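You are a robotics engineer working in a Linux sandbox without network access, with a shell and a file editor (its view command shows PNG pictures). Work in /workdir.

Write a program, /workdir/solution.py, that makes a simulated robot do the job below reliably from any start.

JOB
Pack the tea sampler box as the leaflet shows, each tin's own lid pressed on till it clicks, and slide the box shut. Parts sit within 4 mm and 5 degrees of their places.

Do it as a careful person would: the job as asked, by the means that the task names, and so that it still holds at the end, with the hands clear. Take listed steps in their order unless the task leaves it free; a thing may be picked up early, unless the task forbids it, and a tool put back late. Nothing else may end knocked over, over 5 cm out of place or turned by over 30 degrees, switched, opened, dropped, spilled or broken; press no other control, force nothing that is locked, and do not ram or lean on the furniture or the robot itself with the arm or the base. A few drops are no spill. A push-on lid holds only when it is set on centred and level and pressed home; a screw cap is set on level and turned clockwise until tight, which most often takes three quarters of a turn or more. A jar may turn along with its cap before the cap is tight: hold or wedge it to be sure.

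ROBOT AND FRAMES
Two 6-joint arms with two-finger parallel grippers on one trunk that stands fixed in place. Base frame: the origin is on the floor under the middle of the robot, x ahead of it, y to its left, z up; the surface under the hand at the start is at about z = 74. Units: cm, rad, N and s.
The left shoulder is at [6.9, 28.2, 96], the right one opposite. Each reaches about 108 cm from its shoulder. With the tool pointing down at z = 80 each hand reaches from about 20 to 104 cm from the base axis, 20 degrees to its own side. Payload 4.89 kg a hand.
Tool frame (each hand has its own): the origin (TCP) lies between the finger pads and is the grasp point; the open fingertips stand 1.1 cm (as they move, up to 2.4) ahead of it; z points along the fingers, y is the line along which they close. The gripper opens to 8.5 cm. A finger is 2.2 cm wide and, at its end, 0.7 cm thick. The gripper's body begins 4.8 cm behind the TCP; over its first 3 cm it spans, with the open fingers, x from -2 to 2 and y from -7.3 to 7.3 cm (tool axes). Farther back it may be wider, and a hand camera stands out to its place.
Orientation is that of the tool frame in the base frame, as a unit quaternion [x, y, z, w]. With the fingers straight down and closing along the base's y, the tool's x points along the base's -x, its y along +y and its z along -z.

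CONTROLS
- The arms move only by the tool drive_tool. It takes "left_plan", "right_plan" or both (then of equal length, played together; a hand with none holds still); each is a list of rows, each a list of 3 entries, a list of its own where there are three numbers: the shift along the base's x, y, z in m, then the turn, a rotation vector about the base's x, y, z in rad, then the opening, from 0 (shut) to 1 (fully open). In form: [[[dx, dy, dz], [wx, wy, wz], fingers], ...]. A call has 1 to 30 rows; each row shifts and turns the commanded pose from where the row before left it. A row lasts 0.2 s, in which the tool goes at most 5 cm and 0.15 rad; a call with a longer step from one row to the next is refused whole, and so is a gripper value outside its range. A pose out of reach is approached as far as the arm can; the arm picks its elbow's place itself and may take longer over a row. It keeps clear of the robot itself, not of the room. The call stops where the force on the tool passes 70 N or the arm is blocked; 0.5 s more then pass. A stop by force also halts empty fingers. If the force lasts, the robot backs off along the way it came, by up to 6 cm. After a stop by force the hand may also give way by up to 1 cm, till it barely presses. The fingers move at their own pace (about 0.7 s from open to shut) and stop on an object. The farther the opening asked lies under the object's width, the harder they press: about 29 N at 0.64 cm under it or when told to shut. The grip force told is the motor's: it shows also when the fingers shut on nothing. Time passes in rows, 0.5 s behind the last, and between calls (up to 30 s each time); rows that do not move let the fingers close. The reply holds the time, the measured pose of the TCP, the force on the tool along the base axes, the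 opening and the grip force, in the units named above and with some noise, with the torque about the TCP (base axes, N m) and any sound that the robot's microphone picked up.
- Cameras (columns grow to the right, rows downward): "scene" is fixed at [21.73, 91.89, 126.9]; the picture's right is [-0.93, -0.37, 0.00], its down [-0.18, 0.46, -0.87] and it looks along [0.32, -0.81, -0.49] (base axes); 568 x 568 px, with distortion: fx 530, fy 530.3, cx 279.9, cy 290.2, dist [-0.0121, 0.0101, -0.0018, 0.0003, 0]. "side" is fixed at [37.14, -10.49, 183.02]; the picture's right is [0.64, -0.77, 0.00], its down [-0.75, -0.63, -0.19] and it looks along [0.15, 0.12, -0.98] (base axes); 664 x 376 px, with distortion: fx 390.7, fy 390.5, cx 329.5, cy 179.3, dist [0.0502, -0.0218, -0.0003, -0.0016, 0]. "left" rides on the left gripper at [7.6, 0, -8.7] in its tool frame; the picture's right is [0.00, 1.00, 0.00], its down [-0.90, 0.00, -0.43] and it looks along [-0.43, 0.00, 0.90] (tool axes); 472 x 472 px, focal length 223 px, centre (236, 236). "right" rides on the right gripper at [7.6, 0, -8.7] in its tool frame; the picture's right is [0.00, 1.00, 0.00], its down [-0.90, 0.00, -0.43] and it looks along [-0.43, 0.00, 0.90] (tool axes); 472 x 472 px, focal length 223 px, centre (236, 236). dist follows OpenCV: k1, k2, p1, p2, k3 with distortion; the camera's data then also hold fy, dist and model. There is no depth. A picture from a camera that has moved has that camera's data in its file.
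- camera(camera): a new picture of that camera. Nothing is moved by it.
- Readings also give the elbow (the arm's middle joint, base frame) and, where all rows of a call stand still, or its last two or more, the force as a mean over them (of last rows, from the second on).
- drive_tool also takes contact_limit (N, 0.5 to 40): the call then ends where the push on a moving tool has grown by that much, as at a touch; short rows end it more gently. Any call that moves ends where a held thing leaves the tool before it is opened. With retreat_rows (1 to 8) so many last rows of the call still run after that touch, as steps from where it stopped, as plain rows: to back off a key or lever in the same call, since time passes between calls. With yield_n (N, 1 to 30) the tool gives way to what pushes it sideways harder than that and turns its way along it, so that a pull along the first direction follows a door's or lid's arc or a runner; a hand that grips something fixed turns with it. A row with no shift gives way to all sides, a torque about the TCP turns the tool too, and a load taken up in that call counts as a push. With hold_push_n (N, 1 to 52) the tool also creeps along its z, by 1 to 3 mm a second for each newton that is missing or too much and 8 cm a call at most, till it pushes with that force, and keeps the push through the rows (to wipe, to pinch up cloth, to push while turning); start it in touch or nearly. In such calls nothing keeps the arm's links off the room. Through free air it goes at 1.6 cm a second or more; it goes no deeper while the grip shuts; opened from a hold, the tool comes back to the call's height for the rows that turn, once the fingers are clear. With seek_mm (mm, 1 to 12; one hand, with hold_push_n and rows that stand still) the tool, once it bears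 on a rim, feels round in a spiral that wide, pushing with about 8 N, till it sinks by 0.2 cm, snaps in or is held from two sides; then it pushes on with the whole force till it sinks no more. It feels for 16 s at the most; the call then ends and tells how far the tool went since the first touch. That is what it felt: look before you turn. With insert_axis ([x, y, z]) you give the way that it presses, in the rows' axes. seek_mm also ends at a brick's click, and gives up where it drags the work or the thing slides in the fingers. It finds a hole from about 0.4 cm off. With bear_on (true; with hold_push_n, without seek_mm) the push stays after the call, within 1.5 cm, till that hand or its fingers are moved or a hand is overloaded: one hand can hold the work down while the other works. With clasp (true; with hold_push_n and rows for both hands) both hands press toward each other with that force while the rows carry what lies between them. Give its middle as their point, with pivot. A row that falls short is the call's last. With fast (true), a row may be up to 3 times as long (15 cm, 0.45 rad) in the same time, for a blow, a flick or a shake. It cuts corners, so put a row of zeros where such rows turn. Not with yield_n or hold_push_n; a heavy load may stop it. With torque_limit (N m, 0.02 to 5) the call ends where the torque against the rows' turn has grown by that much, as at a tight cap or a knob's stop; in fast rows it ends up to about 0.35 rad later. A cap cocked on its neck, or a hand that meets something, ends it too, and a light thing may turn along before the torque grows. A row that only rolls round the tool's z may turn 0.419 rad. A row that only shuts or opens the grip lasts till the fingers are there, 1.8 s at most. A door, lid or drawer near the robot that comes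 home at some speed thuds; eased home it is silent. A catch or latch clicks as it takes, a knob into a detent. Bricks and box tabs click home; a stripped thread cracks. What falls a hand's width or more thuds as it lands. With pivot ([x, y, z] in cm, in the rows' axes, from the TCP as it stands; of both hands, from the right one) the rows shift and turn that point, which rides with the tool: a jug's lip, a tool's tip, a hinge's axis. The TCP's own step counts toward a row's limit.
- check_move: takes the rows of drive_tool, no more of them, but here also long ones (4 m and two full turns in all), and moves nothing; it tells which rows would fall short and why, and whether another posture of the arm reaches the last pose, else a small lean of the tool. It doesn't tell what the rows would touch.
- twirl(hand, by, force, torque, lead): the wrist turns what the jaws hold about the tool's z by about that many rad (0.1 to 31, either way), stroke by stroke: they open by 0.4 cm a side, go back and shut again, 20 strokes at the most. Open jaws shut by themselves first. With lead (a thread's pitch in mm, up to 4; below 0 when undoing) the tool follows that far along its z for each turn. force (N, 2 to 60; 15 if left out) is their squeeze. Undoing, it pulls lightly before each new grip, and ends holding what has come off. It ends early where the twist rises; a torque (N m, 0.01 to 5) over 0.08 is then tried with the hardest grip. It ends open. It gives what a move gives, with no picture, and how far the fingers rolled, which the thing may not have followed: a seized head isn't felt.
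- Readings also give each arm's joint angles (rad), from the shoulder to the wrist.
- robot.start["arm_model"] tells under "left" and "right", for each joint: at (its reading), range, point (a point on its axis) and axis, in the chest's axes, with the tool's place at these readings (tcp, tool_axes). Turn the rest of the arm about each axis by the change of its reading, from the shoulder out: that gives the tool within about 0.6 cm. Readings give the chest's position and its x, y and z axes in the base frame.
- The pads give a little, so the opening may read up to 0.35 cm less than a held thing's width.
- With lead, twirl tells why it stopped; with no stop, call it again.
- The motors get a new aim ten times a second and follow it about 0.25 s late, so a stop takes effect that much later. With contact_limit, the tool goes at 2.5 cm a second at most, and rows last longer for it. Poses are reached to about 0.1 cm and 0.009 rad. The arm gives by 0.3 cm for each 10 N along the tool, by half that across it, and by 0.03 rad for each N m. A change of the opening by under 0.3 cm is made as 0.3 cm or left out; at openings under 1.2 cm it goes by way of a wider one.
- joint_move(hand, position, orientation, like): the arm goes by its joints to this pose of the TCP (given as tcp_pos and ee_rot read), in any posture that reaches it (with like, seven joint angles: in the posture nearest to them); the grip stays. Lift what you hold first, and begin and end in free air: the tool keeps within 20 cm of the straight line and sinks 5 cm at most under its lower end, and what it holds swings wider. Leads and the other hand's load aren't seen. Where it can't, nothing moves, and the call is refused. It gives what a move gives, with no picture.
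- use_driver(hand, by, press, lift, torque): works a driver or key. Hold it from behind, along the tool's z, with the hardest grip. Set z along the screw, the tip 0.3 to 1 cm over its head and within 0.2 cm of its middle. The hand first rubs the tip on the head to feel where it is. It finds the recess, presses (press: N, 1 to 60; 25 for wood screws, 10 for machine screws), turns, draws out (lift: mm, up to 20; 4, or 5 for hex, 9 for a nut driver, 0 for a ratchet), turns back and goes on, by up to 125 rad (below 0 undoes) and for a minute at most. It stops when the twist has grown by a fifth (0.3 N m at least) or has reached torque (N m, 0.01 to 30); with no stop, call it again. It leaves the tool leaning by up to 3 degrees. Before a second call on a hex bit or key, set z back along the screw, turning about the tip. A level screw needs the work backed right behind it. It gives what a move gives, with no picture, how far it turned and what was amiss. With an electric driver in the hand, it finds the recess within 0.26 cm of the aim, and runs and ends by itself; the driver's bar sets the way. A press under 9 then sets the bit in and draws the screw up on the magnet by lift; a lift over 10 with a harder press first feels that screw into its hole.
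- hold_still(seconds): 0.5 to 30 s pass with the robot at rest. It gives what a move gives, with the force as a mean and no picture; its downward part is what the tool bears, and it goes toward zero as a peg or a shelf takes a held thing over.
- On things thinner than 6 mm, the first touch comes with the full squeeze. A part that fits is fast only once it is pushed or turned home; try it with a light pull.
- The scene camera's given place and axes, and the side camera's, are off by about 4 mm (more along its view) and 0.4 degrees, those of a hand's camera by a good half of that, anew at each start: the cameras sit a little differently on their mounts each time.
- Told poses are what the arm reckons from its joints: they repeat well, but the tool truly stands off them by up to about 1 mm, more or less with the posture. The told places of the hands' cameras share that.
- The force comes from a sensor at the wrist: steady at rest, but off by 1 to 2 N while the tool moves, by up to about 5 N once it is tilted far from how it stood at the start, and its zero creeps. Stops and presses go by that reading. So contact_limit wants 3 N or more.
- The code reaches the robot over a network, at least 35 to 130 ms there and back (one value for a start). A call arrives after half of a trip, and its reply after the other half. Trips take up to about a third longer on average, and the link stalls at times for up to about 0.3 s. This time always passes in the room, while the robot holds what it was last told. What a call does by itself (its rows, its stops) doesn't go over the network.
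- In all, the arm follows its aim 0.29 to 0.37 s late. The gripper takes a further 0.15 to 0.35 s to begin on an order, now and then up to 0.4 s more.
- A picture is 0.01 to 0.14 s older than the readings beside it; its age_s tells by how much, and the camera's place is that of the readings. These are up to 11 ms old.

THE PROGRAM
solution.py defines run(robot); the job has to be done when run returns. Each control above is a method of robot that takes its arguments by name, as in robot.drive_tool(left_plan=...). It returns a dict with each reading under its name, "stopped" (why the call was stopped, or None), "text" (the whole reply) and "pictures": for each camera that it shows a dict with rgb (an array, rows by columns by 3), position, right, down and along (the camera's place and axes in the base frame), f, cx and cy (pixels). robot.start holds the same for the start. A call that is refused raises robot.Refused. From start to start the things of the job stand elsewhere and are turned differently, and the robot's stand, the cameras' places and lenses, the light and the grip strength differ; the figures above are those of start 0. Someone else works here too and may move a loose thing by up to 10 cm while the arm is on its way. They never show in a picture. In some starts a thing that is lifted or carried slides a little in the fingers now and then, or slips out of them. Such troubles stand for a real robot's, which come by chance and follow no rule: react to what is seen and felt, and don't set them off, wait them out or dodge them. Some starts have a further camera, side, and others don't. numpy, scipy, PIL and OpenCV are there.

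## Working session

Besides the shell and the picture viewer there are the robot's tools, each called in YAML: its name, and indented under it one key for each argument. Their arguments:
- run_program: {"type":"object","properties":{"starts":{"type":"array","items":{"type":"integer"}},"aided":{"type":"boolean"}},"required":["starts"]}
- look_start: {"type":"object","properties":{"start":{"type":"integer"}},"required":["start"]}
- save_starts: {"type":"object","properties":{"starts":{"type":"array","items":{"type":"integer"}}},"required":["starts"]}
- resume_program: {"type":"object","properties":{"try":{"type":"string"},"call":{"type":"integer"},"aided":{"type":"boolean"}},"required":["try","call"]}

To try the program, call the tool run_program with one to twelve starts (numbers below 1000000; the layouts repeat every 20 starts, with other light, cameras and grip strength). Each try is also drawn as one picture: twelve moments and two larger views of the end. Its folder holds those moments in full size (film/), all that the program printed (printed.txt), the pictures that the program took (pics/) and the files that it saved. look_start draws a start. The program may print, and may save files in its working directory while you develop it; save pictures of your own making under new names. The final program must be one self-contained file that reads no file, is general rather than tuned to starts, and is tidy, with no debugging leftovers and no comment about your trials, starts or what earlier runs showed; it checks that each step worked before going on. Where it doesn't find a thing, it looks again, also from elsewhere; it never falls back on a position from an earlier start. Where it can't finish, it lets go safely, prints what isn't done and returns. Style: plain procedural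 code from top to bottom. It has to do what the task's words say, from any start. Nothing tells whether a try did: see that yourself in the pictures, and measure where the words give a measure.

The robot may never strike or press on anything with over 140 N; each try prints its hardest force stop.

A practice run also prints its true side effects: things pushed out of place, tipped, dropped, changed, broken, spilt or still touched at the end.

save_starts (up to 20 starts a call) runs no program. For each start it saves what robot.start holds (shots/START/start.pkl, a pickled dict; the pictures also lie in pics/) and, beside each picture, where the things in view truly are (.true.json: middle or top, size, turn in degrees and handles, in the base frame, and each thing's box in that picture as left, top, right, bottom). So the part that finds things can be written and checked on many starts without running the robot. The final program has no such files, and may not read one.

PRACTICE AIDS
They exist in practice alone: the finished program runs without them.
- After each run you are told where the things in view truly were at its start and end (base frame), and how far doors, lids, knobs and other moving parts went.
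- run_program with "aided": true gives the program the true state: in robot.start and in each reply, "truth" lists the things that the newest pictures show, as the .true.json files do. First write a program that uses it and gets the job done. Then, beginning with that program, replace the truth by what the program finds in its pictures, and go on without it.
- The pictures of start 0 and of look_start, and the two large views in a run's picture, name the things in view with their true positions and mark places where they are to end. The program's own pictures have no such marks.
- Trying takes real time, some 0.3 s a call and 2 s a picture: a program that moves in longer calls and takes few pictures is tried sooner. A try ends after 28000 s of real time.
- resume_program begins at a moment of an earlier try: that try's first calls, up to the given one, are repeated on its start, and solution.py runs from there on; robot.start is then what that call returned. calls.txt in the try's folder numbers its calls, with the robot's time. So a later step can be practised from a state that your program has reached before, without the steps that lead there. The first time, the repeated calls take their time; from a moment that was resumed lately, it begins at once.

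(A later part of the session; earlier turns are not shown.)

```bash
        step(job, *details)
    except (Trouble, job.robot.Refused) as trouble:
        print(f"While tidying up: {trouble}.")


def shut_box(job):
    turn = turn_for_lid(job)
    if turn:
        turn_box(job, turn)
    pack(job, "sliding lid")
    if abs(turn) > 20:
        turn_box(job, -turn)


def begin(robot):
    job = SimpleNamespace(robot=robot, now=robot.start, clicked=False, box=None, rack=None, leaflet=None, grey={},
                          table=dict.fromkeys(HANDS, 74.0), fingers=dict.fromkeys(HANDS, FULL_OPENING),
                          grips=dict.fromkeys(HANDS), parked=dict.fromkeys(HANDS, False),
                          loose=dict.fromkeys(ORDER), lost=set(ORDER), packed={})
    job.aim = {hand: tool_pose(job, hand) for hand in HANDS}
    job.told_mount = {hand: inverse(job.aim[hand]) @ camera_pose(robot.start["pictures"][hand]) for hand in HANDS}
    job.mount = dict(job.told_mount)
    return job


def run(robot):
    job = begin(robot)
    try:
        survey(job, [0.0, -6.0, 5.0])
        for hand in HANDS:
            calibrate(job, hand)
        for name in ORDER[:-1]:
            pack(job, name)
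        shut_box(job)
    except (Trouble, robot.Refused) as trouble:
        print(f"Giving up: {trouble}.")
        tidy_up(job, free_hands)
    for hand in HANDS:
        tidy_up(job, park, hand)
    missing = [name for name in ORDER if name not in job.packed]
    print("Not packed: " + ", ".join(missing) + "." if missing else "The box is packed and shut.")
E
cat > dev/trace.py <<'E'


# ================= development tracing (not part of the final program)
import pickle, sys, time, base64, zlib, traceback
np.set_printoptions(precision=2, suppress=True, linewidth=200)
DEV = SimpleNamespace(calls=0, job=None, fits=[], drops={}, log=[], finds=[], armed=None)
def say(*a): DEV.log.append(' '.join(map(str, a)))
class Counting:
    def __init__(s, r): s.r = r; s.start = r.start; s.Refused = r.Refused
    def __getattr__(s, k):
        f = getattr(s.r, k)
        def g(**kw):
            DEV.calls += 1; j = DEV.job
            h = 'left' if 'left_plan' in kw or kw.get('hand') == 'left' else 'right'
            cut = None
            if k == 'drive_tool' and DEV.armed and j.grips[h] and 'contact_limit' not in kw and len(kw[h + '_plan']) > 5:
                rows = kw[h + '_plan']; cut = max(1, min(len(rows) - 1, int(DEV.armed * len(rows)) - 2)); DEV.armed = None
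                j.fingers[h] = j.grips[h].width + 0.7
                rows = (rows + [[[0, 0, 0], [0, 0, 0], 0]] * 3)[:min(30, cut + 4)]
                kw[h + '_plan'] = rows[:cut] + [[a, b, j.fingers[h] / FULL_OPENING] for a, b, _ in rows[cut:]]
            out = f(**kw)
            if cut: out['stopped'] = 'TEST DROP: the held thing left the tool'
            if k != 'camera':
                lim = kw.get('contact_limit')
                if lim or out['stopped'] or out.get('heard'):
                    p = np.array(out[h + '_tcp_pos']); q = apply(inverse(j.box), p) if j and j.box is not None else p
                    say(f"  #{DEV.calls} {h[0]} lim {lim} box{q} F{np.array(out[h + '_ft_force'])} w{out[h + '_gripper_width']} {(out['stopped'] or '').replace('the force on the tool changed by as much as was asked', 'TOUCH').replace('stopped in ', '').split('; the commanded')[0][:200]} {out.get('heard') or ''}")
            return out
        return g
_begin = begin
def begin(robot):
    DEV.job = _begin(Counting(robot)); return DEV.job
_take = take
def take(job, hand):
    v = _take(job, hand); v.call = DEV.calls; return v
def _name(th):
    return next((k for k, v in globals().items() if v is th), 'other')
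def _logged(fn):
    def g(job, views, thing, pose, *a, **k):
        p, s = fn(job, views, thing, pose, *a, **k); who = sys._getframe(1).f_code.co_name
        if who not in ('fit_widely', 'best_fit', 'find_askew', '<listcomp>') and not (who == 'look_over' and fn is _fit):
            d = twist(pose, p); d[3:] *= 57.3
            for v in views: DEV.fits.append((v.call, v.hand, _name(thing), pose, p, s, v.width, job.mount[v.hand], job.told_mount[v.hand]))
            say(f"  #{views[-1].call} {who} {_name(thing)} {s:.2f} {d}")
        return p, s
    return g
_fit = fit; fit = _logged(fit); fit_widely = _logged(fit_widely)
def _state(job): return {k: v for k, v in vars(job).items() if k not in ('robot', 'now')}
def _traced(name):
    f = globals()[name]
    def g(job, *a, **k):
        words = [x for x in a if isinstance(x, (str, int, float))]
        if name in STEPS_SAVED:
            pickle.dump(_state(job), open(f'state_{DEV.calls}.pkl', 'wb')); say(f"#{DEV.calls} t={job.now['clock']:.0f} {name} {words}")
        if name == 'find_askew':
            pickle.dump((_state(job), [SimpleNamespace(**{**vars(v), 'rgb': v.rgb.astype(np.float16)}) for v in a[0]], a[1], a[2]), open(f'find_{DEV.calls}.pkl', 'wb'))
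        if name == 'put_in' and DEV.drops.get(a[0].name): DEV.armed = DEV.drops[a[0].name].pop(0)
        t = time.time()
        try: out = f(job, *a, **k)
        except Trouble as e:
            if not hasattr(e, 'told'): say(f"  #{DEV.calls} TROUBLE in {name}: {e}"); e.told = 1
            raise
        if name == 'find_askew': say(f"  #{DEV.calls} found {time.time() - t:.0f}s", None if out is None else f"base{apply(out, PARTS[a[1]].middle)} box{apply(inverse(job.box) @ out, PARTS[a[1]].middle)} tilt {tilt_of(out):.0f} yaw {yaw_of(out):.0f}")
        if name == 'pinches_on': say(f"  pinches {len(out)} {time.time() - t:.0f}s", out and f"best {out[0][0]:.2f} w{out[0][2]}")
        if name == 'plan_handover': say(f"  handover {time.time() - t:.0f}s", out and f"ease {out[0][0]:.2f} w{out[0][2]} pinch at {out[0][1][:3, 3]} z {out[0][1][:3, 2]} meet {out[3][:3, 3]}")
        if name == 'set_fingers' and job.fingers[a[0]] < out - 0.15: say(f"  #{DEV.calls} {a[0][0]} fingers {a[1]:.2f} -> {out} grip {job.now[a[0] + '_grip_force']}")
        if name == 'survey': say('  box', job.box[:3, 3], round(yaw_of(job.box), 1), 'lost', job.lost)
        if name == 'turn_for_lid': say('  turn', out)
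        return out
    globals()[name] = g
STEPS_SAVED = ['survey', 'pack', 'relocate', 'shut_box', 'turn_box', 'fetch_askew', 'insert_lid']
for _k in STEPS_SAVED + ['set_fingers', 'find_askew', 'put_in', 'fetch', 'press_cap', 'pinches_on', 'plan_handover', 'turn_for_lid', 'free_hands']: _traced(_k)
INSERTS['lid'] = insert_lid
_run = run
def run(robot):
    try:
        (resumed if 'resumed' in globals() else _run)(robot)
    except Exception:
        print(traceback.format_exc()[-1200:])
    pickle.dump(DEV.fits, open('fits.pkl', 'wb')); open('log.txt', 'w').write('\n'.join(DEV.log) + '\n')
    print('calls', DEV.calls, 'clock', DEV.job.now['clock'])
def restore(robot, blob, calls):
    job = SimpleNamespace(robot=Counting(robot), now=robot.start, **pickle.loads(zlib.decompress(base64.b64decode(blob))))
    DEV.job = job; DEV.calls = calls; return job
E
cat > build.sh <<'E'
#!/bin/bash
# build.sh [dev [state.pkl|- 'python lines']]   ('-': the lines are appended at top level)
cd /workdir; cat src/*.py > solution.py
if [ "$1" = dev ]; then cat dev/trace.py >> solution.py; fi
if [ "$2" = - ]; then echo "$3" >> solution.py
elif [ -n "$2" ]; then python3 - "$2" "$3" >> solution.py <<'PY'
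import sys,base64,zlib,re,textwrap
b=base64.b64encode(zlib.compress(open(sys.argv[1],'rb').read())).decode()
print(f"def resumed(robot):\n    job = restore(robot, '{b}', {re.findall(r'state_([0-9]+)',sys.argv[1])[0]})\n"+textwrap.indent(sys.argv[2],'    '))
PY
fi
python3 -m py_compile solution.py
E
./build.sh dev && cat t8.py | head -30
```

```text
exec(open('dev/off.py').read())
for d in DIRS[int(sys.argv[1])::2]:
    job,V,T=survey_views(d)
    job.grey={h:table_colour(job,[v for v in V if v.hand==h]) for h in HANDS}
    job.box,sb=best_fit(job,V,EMPTY_BOX,WORK_AREA)
    lf,sl=best_fit(job,V,LEAFLET,(job.box[0,3],100,-40,40))
    job.loose=dict.fromkeys([*DIVIDERS,*COLOURS,'scoop','sliding lid'])
    find_loose_things(job,V)
    err=[]
    for t in T:
        n=t['name'].replace('caddy ','')
        if n.endswith(' lid') and n!='sliding lid': n=n[:-3]+'cap'
        if n in job.loose: err.append((99 if job.loose[n] is None else round(apart(job.loose[n],tpose(t)),2),n))
    print(d[-2:],round(sb,2),'leaflet',round(sl,2),lf[:2,3].round(1),round(yaw_of(lf)),apply(inverse(job.box),lf[:3,3]).round(1),max(err),[n for n,p in job.loose.items() if p is None],[job.loose[n+' cap'][:2,3].round().tolist() for n in ('blue pea','fennel','cacao') if job.loose[n+' cap'] is not None],flush=True)
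```

```bash
cd /workdir; ls; cat build.sh; wc -l src/*.py dev/*.py
```

```text
__pycache__
ba.py
build.sh
dev
geo.py
lib0.py
m1.py
m2.py
m3.py
m4.py
m5.py
m6.py
mont.py
pics
runs
shots
solution.py
src
src_v1
start0
summ.py
t1.py
t10.py
t11.py
t12.py
t13.py
t14.py
t15.py
t2.py
t3.py
t4.py
t5.py
t6.py
t7.py
t8.py
t9.py
t_cal.py
t_cal2.py
v
#!/bin/bash
# build.sh [dev [state.pkl|- 'python lines']]   ('-': the lines are appended at top level)
cd /workdir; cat src/*.py > solution.py
if [ "$1" = dev ]; then cat dev/trace.py >> solution.py; fi
if [ "$2" = - ]; then echo "$3" >> solution.py
elif [ -n "$2" ]; then python3 - "$2" "$3" >> solution.py <<'PY'
import sys,base64,zlib,re,textwrap
b=base64.b64encode(zlib.compress(open(sys.argv[1],'rb').read())).decode()
print(f"def resumed(robot):\n    job = restore(robot, '{b}', {re.findall(r'state_([0-9]+)',sys.argv[1])[0]})\n"+textwrap.indent(sys.argv[2],'    '))
PY
fi
python3 -m py_compile solution.py
   48 src/a_head.py
  275 src/b_geom.py
  209 src/c_arm.py
  157 src/d_vision.py
  308 src/e_search.py
  187 src/f_grip.py
  235 src/g_steps.py
   83 src/h_run.py
   48 dev/off.py
   18 dev/show.py
   84 dev/trace.py
 1652 total
```

```bash
cd /workdir; cat src/a_head.py src/b_geom.py
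```

```text
"""Packs the tea sampler box in the leaflet's order: dividers, tins, their lids ("caps"), scoop, sliding lid.

Lengths are in cm, angles in degrees, poses are 4 x 4 matrices. Everything is located by matching the parts' edges
in the pictures of the hand cameras. Each part is measured again in the fingers and checked once it is in the box.
"""
from functools import cache
from itertools import product
from types import SimpleNamespace

import cv2
import numpy as np
from scipy.ndimage import gaussian_filter, maximum_filter
from scipy.optimize import linear_sum_assignment
from scipy.spatial.transform import Rotation

HANDS = ("left", "right")
SIDE, OTHER = {"left": 1, "right": -1}, {"left": "right", "right": "left"}
ARM_FOOT, ARM_OFFSET, WRIST_LENGTH = (6.0, 42.0), 13.4, 24.2
FULL_OPENING = 8.53
MOUNT_SPREAD = [0.3, 0.3, 0.4, 0.004, 0.004, 0.004]
WORK_AREA = (24, 100, -54, 64)

# The box's frame lies on the table under its middle; x points to the end where the lid slides in.
FLOOR, LEDGE, RIM, BOX_END = 0.6, 5.2, 6.2, 11.7
LONG_SEAT, SHORT_SEATS, SCOOP_SEAT, LID_SEAT = -1.7, (-5.3, 0.5, 6.3), 9.25, 0.2
CELLS = {"rooibos": (-8.2, 2.9), "blue pea": (-8.2, -2.9), "mint": (-2.4, 2.9), "fennel": (-2.4, -2.9),
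         "hibiscus": (3.4, 2.9), "cacao": (3.4, -2.9)}
DIVIDER_HEIGHT, LONG_HALF, SHORT_HALF, LID_HALF = 3.6, 9.15, 5.55, 11.5
TIN_HEIGHT, CAP_HEIGHT, CAP_SEAT = 3.9, 1.2, 3.63
CLEAR_HEIGHT = RIM + 1.4

# How far a packed part may be from its seat: sideways, in height, in tilt and in yaw.
TOLERANCES = {"long": (0.3, 0.3, 4, 3), "short": (0.3, 0.3, 4, 3), "tin": (0.22, 0.3, 4, 180), "cap": (0.4, 0.65, 12, 180),
              "scoop": (0.27, 0.3, 5, 4), "lid": (0.25, 0.3, 3, 3)}

# Colours as log(red / green) and log(blue / green), with the table as grey. A tin is known by its tea.
COLOURS = {"rooibos tin": (0.48, -0.21), "blue pea tin": (-0.03, 0.12), "mint tin": (-0.09, -0.34),
           "fennel tin": (0.03, -0.34), "hibiscus tin": (0.42, 0.13), "cacao tin": (0.21, -0.09),
           "rooibos cap": (0.55, -0.92), "blue pea cap": (-0.5, 0.54), "mint cap": (-0.48, -0.4),
           "fennel cap": (0.14, -1.27), "hibiscus cap": (0.95, -0.05), "cacao cap": (0.33, -0.24)}
DIVIDERS = ("long divider", "first short divider", "second short divider", "third short divider")
ORDER = (*DIVIDERS, *COLOURS, "scoop", "sliding lid")


class Trouble(Exception):
    """A step that did not work."""


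# ---------------------------------------------------------------- geometry

def frame(x=0.0, y=0.0, z=0.0, yaw=0.0, pitch=0.0, roll=0.0):
    pose = np.eye(4)
    pose[:3, :3] = Rotation.from_euler("ZYX", [yaw, pitch, roll], degrees=True).as_matrix()
    pose[:3, 3] = x, y, z
    return pose


def nudge(step):
    """The pose for a shift and a rotation vector (rad)."""
    pose = np.eye(4)
    pose[:3, :3] = cv2.Rodrigues(np.asarray(step[3:6], float))[0]
    pose[:3, 3] = step[:3]
    return pose


def inverse(pose):
    return np.linalg.inv(pose)


def apply(pose, points):
    return np.asarray(points, float) @ pose[:3, :3].T + pose[:3, 3]


def raised(pose, height):
    return frame(z=height) @ pose


def wrap(angle):
    return (angle + 180.0) % 360.0 - 180.0


def yaw_of(pose):
    return np.degrees(np.arctan2(pose[1, 0], pose[0, 0]))


def tilt_of(pose):
    return np.degrees(np.arccos(np.clip(pose[2, 2], -1, 1)))


def unit(vectors):
    return vectors / (np.linalg.norm(vectors, axis=-1, keepdims=True) + 1e-9)


def twist(a, b):
    """The shift and the rotation vector from pose a to pose b, along a's axes."""
    step = inverse(a) @ b
    return np.r_[step[:3, 3], Rotation.from_matrix(step[:3, :3]).as_rotvec()]


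def apart(a, b):
    return np.linalg.norm(a[:2, 3] - b[:2, 3])


DOWN = frame(pitch=180.0)


def tool_at(x, y, z, yaw=0.0):
    """The tool pointing down; its camera looks towards yaw."""
    return frame(x, y, z, yaw) @ DOWN


def heading(tool):
    """The tool's yaw, as it would be if it were swung straight back to point down."""
    _, _, z, w = Rotation.from_matrix((tool @ DOWN)[:3, :3]).as_quat()
    return wrap(2 * np.degrees(np.arctan2(z, w)))


def backed(tool, distance):
    return tool @ frame(z=-distance)


def tip_length(width):
    """How far the fingertips stand ahead of the TCP at this opening."""
    return float(np.interp(width, [0.0, 1.5, 3.0, 4.85, 6.5, FULL_OPENING], [2.40, 2.43, 2.36, 2.14, 1.77, 1.1]))


# ---------------------------------------------------------------- shapes: edges to look for, blocks that they fill

ANY_STEP, DARK_ON_LEFT, THIN_LINE = 0, 1, 2


def line(a, b, count):
    """Edges are rows of a point, a direction and how the edge looks."""
    a, b = np.array(a, float), np.array(b, float)
    points = a + np.outer((np.arange(count) + 0.5) / count, b - a)
    return np.hstack([points, np.tile([*unit(b - a), ANY_STEP], (count, 1))])


def circle(radius, z, count, x=0.0, y=0.0, look=ANY_STEP):
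    cos, sin = np.cos(np.arange(count) * 2 * np.pi / count), np.sin(np.arange(count) * 2 * np.pi / count)
    return np.stack(np.broadcast_arrays(x + radius * cos, y + radius * sin, z, -sin, cos, 0.0, look), 1)


def mirrored(*edges):
    """The edges and their mirror images in y."""
    edges = np.vstack(edges)
    return np.vstack([edges, edges * [1, -1, 1, 1, -1, 1, 1]])


def rectangle(x0, x1, half, z, cut=0.2):
    side = [(x0, half - cut), (x0 + cut, half), (x1 - cut, half), (x1, half - cut)]
    corners = side + [(x, -y) for x, y in side[::-1]]
    return np.vstack([line((*a, z), (*b, z), max(1, int(2 * np.hypot(b[0] - a[0], b[1] - a[1]))))
                      for a, b in zip(corners, corners[1:] + corners[:1])])


def shape(edges, blocks, outline=False):
    """Blocks are rows of x0, x1, y0, y1, z0, z1. With outline, only steps against what lies behind the thing count."""
    return SimpleNamespace(edges=np.vstack(edges), blocks=np.array(blocks, float), outline=outline)


def corners_of(thing):
    return thing.blocks[:, list(product((0, 1), (2, 3), (4, 5)))].reshape(-1, 3)


def box_shape(spots):
    edges = [mirrored(line((-11.5, 6.38, RIM), (11.5, 6.38, RIM), 44), line((-11.1, 5.6, RIM), (10.7, 5.6, RIM), 30),
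                      line((11.68, 6.38, 0.5), (11.68, 6.38, 6), 8), line((-11.68, 6.38, 0.5), (-11.68, 6.38, 6), 8)),
             line((-11.68, -6.2, RIM), (-11.68, 6.2, RIM), 30), line((-11.3, -5.4, RIM), (-11.3, 5.4, RIM), 12),
             line((11.68, -5.8, 5.18), (11.68, 5.8, 5.18), 30), line((10.9, -5.4, 5.18), (10.9, 5.4, 5.18), 18)]
    edges += [circle(2.1, 0.67, 28, *CELLS[name]) for name in spots]
    blocks = [(-11.7, 11.7, 5.6, 6.4, 0, RIM), (-11.7, 11.7, -6.4, -5.6, 0, RIM), (10.9, 11.7, -6.4, 6.4, 0, LEDGE),
              (-11.7, -10.9, -6.4, 6.4, 0, LEDGE), (-11.7, -11.3, -6.4, 6.4, 0, RIM), (-11.7, 11.7, -6.4, 6.4, 0, FLOOR)]
    return shape(edges, blocks)


def divider_shape(half, slots=()):
    """A standing divider as seen from above. The frame lies at the middle of the lower edge."""
    top = DIVIDER_HEIGHT
    ends = [-half] + [slot + side for slot in slots for side in (-0.25, 0.25)] + [half]
    edges = [line((x, -0.13, top), (x, 0.13, top), 4) for x in ends]
    edges += [line((x, -0.13, 0), (x, 0.13, 0), 2) for x in (-half, half)]
    edges += [mirrored(line((a + 0.1, 0.2, top), (b - 0.1, 0.2, top), int(2 * (b - a))))
              for a, b in zip(ends[::2], ends[1::2])]
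    edges += [mirrored(line((x, 0.2, 0.3), (x, 0.2, top - 0.3), 5)) for x in (-half, half)]
    return shape(edges, [(-half, half, -0.2, 0.2, 0, top)])


def board_shape(half, slots, open_side):
    """A divider as seen from any side; its slots open at the height open_side."""
    top = DIVIDER_HEIGHT
    edges = [line((-half, 0.2, z), (half, 0.2, z), int(3 * half)) for z in (0, top)]
    edges += [line((x, 0.2, 0.2), (x, 0.2, top - 0.2), 8) for x in (-half, half)]
    edges += [line((slot + side, 0.2, top / 2), (slot + side, 0.2, open_side), 6) for slot in slots for side in (-0.25, 0.25)]
    return shape([mirrored(*edges)], [(-half, half, -0.2, 0.2, 0, top)])


def rack_place(name):
    """Where a divider stands in the rack, whose frame lies on the table under the long one."""
    return frame(0, -4.0 * DIVIDERS.index(name), FLOOR)


def rack_shape(names):
    """The rack with the named dividers in it."""
    edges = [rectangle(-5.0, 5.0, 7.75, FLOOR)[::2] - [0, 6, 0, 0, 0, 0, 0]]
    edges += [line((x, -13.7, 1.75), (x, 1.7, 1.75), 12) for x in (-4.5, -3.0, 3.0, 4.5)]
    blocks = [(-5, 5, -13.75, 1.75, 0, FLOOR), (3, 4.5, -13.75, 1.75, 0, 1.75), (-4.5, -3, -13.75, 1.75, 0, 1.75)]
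    for name in names:
        divider, shift = LONG if name == DIVIDERS[0] else SHORT, rack_place(name)[:3, 3]
        edges.append(divider.edges + [*shift, 0, 0, 0, 0])
        blocks.append(divider.blocks[0] + shift.repeat(2))
    return shape(edges, blocks)


def round_blocks(radius, low, high):
    return [(-x, x, -y, y, low, high) for x, y in circle(radius, 0, 32)[1:8, :2]]


def gripper_blocks(width):
    """What the gripper hides from its own camera."""
    inner, outer, tip = width / 2 - 0.25, width / 2 + 1.5, tip_length(width)
    return np.array([(-1.25, 1.25, inner, outer, -4, tip + 0.1), (-1.25, 1.25, -outer, -inner, -4, tip + 0.1),
                     (-2.0, 2.0, inner - 1, 8, -9, tip - 3.6), (-2.0, 2.0, -8, 1 - inner, -9, tip - 3.6),
                     (-4.0, 2.6, -8, 8, -9, -4.6)])


@cache
def hand_shape(width):
    """Points along the outside of the fingers, the gripper's body, its camera and the wrist, and their blocks."""
    y, tip = width / 2, tip_length(width)
    finger = [(1.1, y, tip), (1.1, y + 0.65, tip), (1.1, y + 0.65, tip - 3.7), (1.1, y, tip - 3.7), (1.1, y, tip)]
    back = [(0.73, y + 1.3, tip - 0.65), (0.73, y + 1.3, tip - 3), (1.8, y + 2.2, tip - 4.4), (2.0, 7.3, -4.8),
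            (2.0, 7.3, -7.8), (4.0, 4.0, -14.0), (6.0, 6.0, -24.0)]
    ways = [*zip(finger, finger[1:]), *zip(back, back[1:]), ((11.0, 3, -9.0), (7.0, 3, -6.5))]
    ways += [((x, y, z), (0, y, z)) for x, y, z in (finger[0], finger[1], back[0], (2.0, 2.0, -4.8), (11.0, 0, -9.0))]
    edges = mirrored(*[line(a, b, 6) for a, b in ways], *[line(a, np.add(a, 1e-3), 1) for a, _ in ways])
    edges = np.vstack([edges, (edges * [-1, 1, 1, -1, 1, 1, 1])[edges[:, 0] < 6.5]])
    blocks = [(-1.1, 1.1, y, y + 1.3, -4.8, tip), (-1.8, 1.8, 0, y + 2.4, -4.8, tip - 3.7), (-2, 2, 0, 7.3, -7.8, -4.8),
              (-4.5, 4.5, 0, 4.5, -24, -7.8), (2, 11, 0, 3, -12, -6.5)]
    return shape([edges], blocks + [(x0, x1, -y1, -y0, z0, z1) for x0, x1, y0, y1, z0, z1 in blocks])


LONG_SLOTS = [seat - LONG_SEAT for seat in SHORT_SEATS]
EMPTY_BOX, FILLED_BOX = box_shape([name for name in CELLS if name != "cacao"]), box_shape([])
LONG, SHORT = divider_shape(LONG_HALF, LONG_SLOTS), divider_shape(SHORT_HALF)
LONG_BOARD, SHORT_BOARD = board_shape(LONG_HALF, LONG_SLOTS, DIVIDER_HEIGHT), board_shape(SHORT_HALF, [0], 0)
RACK = rack_shape([])
TIN = shape([circle(1.93, TIN_HEIGHT, 40, look=DARK_ON_LEFT)], round_blocks(2.3, 0, 3.05) + round_blocks(2.1, 3.0, 3.85))
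WHOLE_TIN = shape([TIN.edges] + [circle(2.3, z, 28) for z in (0.1, 0.8, 2.1, 3.05)], TIN.blocks)
CAP = shape([circle(2.42, 1.12, 40), circle(2.42, 0, 40), circle(2.0, CAP_HEIGHT, 40, look=THIN_LINE)],
            round_blocks(2.42, 0, 1.12), outline=True)
WHOLE_CAP = shape([CAP.edges, circle(2.2, 0, 40)], CAP.blocks)
SCOOP = shape([rectangle(0.3, 4.8, 1.3, 1.8, 0.6), rectangle(0.7, 4.45, 1.0, 1.8, 0.4),
               mirrored(line((-4.6, 0.7, 1.7), (0.1, 0.7, 1.7), 10), line((-4.6, 0.7, 0.7), (0.1, 0.7, 0.7), 10)),
               line((-4.8, -0.5, 1.7), (-4.8, 0.5, 1.7), 3), line((-4.8, -0.5, 0.7), (-4.8, 0.5, 0.7), 3)],
              [(-4.8, 0.3, -0.7, 0.7, 0.7, 1.7), (0.6, 4.5, 1.0, 1.3, 0, 1.8), (0.6, 4.5, -1.3, -1.0, 0, 1.8),
               (0.6, 4.5, -1.3, 1.3, 0, 0.35)])
WHOLE_SCOOP = shape([SCOOP.edges, rectangle(0.3, 4.8, 1.3, 0.0, 0.6)], SCOOP.blocks)
SLIDER = shape([rectangle(-11.5, 11.5, 5.9, z) for z in (0.0, 0.4)] + [rectangle(-10.4, 6.0, 5.0, z) for z in (0.0, 0.4)]
               + [rectangle(10.2, 11.5, 5.3, 1.75)],
               [(-11.5, 11.5, 5.0, 5.9, 0, 0.4), (-11.5, 11.5, -5.9, -5.0, 0, 0.4), (-11.5, -10.4, -5.9, 5.9, 0, 0.4),
                (6.0, 11.5, -5.9, 5.9, 0, 0.4), (10.2, 11.5, -5.3, 5.3, 0, 1.75)], outline=True)
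LEAFLET = shape([line((0.2, -20.8, 0.25), (0.2, 20.8, 0.25), 60), mirrored(line((0, 20.9, 0.1), (11.5, 20.9, 16.4), 30))],
                [(0.7 * z + 0.5, 22, -20.7, 20.7, z, z + 1) for z in range(28)])
OPEN_PADS = mirrored(line((1.1, 4.22, 0.70), (1.1, 4.80, 0.70), 5), line((0.8, 4.11, 0.69), (-0.5, 4.11, 0.69), 6),
                     line((-0.78, 4.11, 0.2), (-0.78, 4.11, -2.4), 10), line((1.1, 4.4, 0.3), (1.1, 4.4, -2.5), 8),
                     line((1.1, 4.91, 0.5), (1.1, 4.91, -0.1), 3))


# ---------------------------------------------------------------- the parts

def part_of(kind, seen, whole, middle, holds, width, seats, spins, pinches):
    """Seen and whole: its shape from above and from any side. Holds: the tool's poses in its frame from which it can be
    put in, the best first. Seats: its poses in the box. Spins: the turns that leave it alike. Pinches: further places
    to take it by, as a point, the direction in which the fingers close and the width there."""
    return SimpleNamespace(kind=kind, seen=seen, whole=whole, middle=np.array(middle, float), holds=holds, width=width,
                           seats=seats, spins=spins, pinches=pinches)


def divider_part(name):
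    z, is_long = DIVIDER_HEIGHT - 1.5 + tip_length(0.4), name == DIVIDERS[0]
    half = LONG_HALF if is_long else SHORT_HALF
    places = np.linspace(1.2 - half, half - 1.2, 9 if is_long else 7)
    pinches = [((x, 0, DIVIDER_HEIGHT / 2), (0, 0, 1), DIVIDER_HEIGHT) for x in places]
    pinches += [((x, 0, height), (0, 1, 0), 0.4) for x in (0.6 - half, *places[1::2], half - 0.6) for height in (0.6, 3.0)]
    if is_long:
        return part_of("long", LONG, LONG_BOARD, (0, 0, 1.8), [tool_at(0, 0, z, yaw) for yaw in (0, 180)], 0.4,
                       [frame(LONG_SEAT, 0, FLOOR)], [0], pinches)
    seats = [frame(SHORT_SEATS[DIVIDERS.index(name) - 1], 0, FLOOR, yaw) for yaw in (90, -90)]
    return part_of("short", SHORT, SHORT_BOARD, (0, 0, 1.8), [tool_at(-1.7, 0, z)], 0.4, seats, [0, 180], pinches)


def round_part(name):
    """Fingers reach into a corner cell only slantwise and set off towards the middle of the box."""
    (x, y), kind, spins = CELLS[name[:-4]], name[-3:], range(0, 360, 15)
    top, depths, width, z = (TIN_HEIGHT, (0.85, 0.24), 4.35, FLOOR) if kind == "tin" else (CAP_HEIGHT, (0.9, 0.5), 4.85, CAP_SEAT)
    shift, yaws, seats = 0.0, [0], [frame(x, y, z, yaw) for yaw in (90, -90)]
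    if x < SHORT_SEATS[0]:
        shift, yaws, seats = 0.75, [0, 180], [frame(x, y, z, -47 * np.sign(y))]
    holds = [tool_at(shift, 0, top - depth + tip_length(width), yaw) for depth in depths for yaw in yaws]
    across = circle(1, 0, 24)[:12, :3]
    if kind == "tin":
        pinches = [((0, 0, height), way, 4.6) for way in across for height in (0.6, 1.5, 2.5)]
        pinches += [((1.7 * a, 1.7 * b, TIN_HEIGHT / 2), (0, 0, 1), TIN_HEIGHT) for a, b, _ in circle(1, 0, 12)[:, :3]]
        return part_of(kind, TIN, WHOLE_TIN, (0, 0, 1.55), holds, width, seats, spins, pinches)
    pinches = [((0, 0, 0.6), way, width) for way in across]
    pinches += [((1.9 * a, 1.9 * b, 0.6), (0, 0, 1), CAP_HEIGHT) for a, b, _ in circle(1, 0, 12)[:, :3]]
    return part_of(kind, CAP, WHOLE_CAP, (0, 0, 0.6), holds, width, seats, spins, pinches)


PARTS = {name: divider_part(name) for name in DIVIDERS} | {name: round_part(name) for name in COLOURS}
PARTS["scoop"] = part_of("scoop", SCOOP, WHOLE_SCOOP, (0, 0, 0.9),
                         [tool_at(2.55, -1.15, 0.75 + tip_length(0.3), yaw) for yaw in (0, 180)], 0.35,
                         [frame(SCOOP_SEAT, 0, FLOOR, -90)], [0],
                         [((x, 0, 1.2), way, width) for x in (-3.8, -2.4, -1.2) for way, width in (((0, 1, 0), 1.45), ((0, 0, 1), 1.2))]
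                         + [((2.55, 0, 0.9), (0, 1, 0), 2.6), ((2.55, 0, 0.9), (0, 0, 1), 1.8)])
PARTS["sliding lid"] = part_of("lid", SLIDER, SLIDER, (0, 0, 0.2),
                               [tool_at(10.85, 0, 0.55 + tip_length(1.3), yaw) for yaw in (90, -90)], 1.35,
                               [frame(LID_SEAT, 0, LEDGE)], [0],
                               [((10.85, y, 1.2), (1, 0, 0), 1.35) for y in (-4, 0, 4)]
                               + [((x, y, 0.2), (0, 0, 1), 0.4) for x in (-10.9, 0, 8) for y in (-5.3, 5.3)])
```

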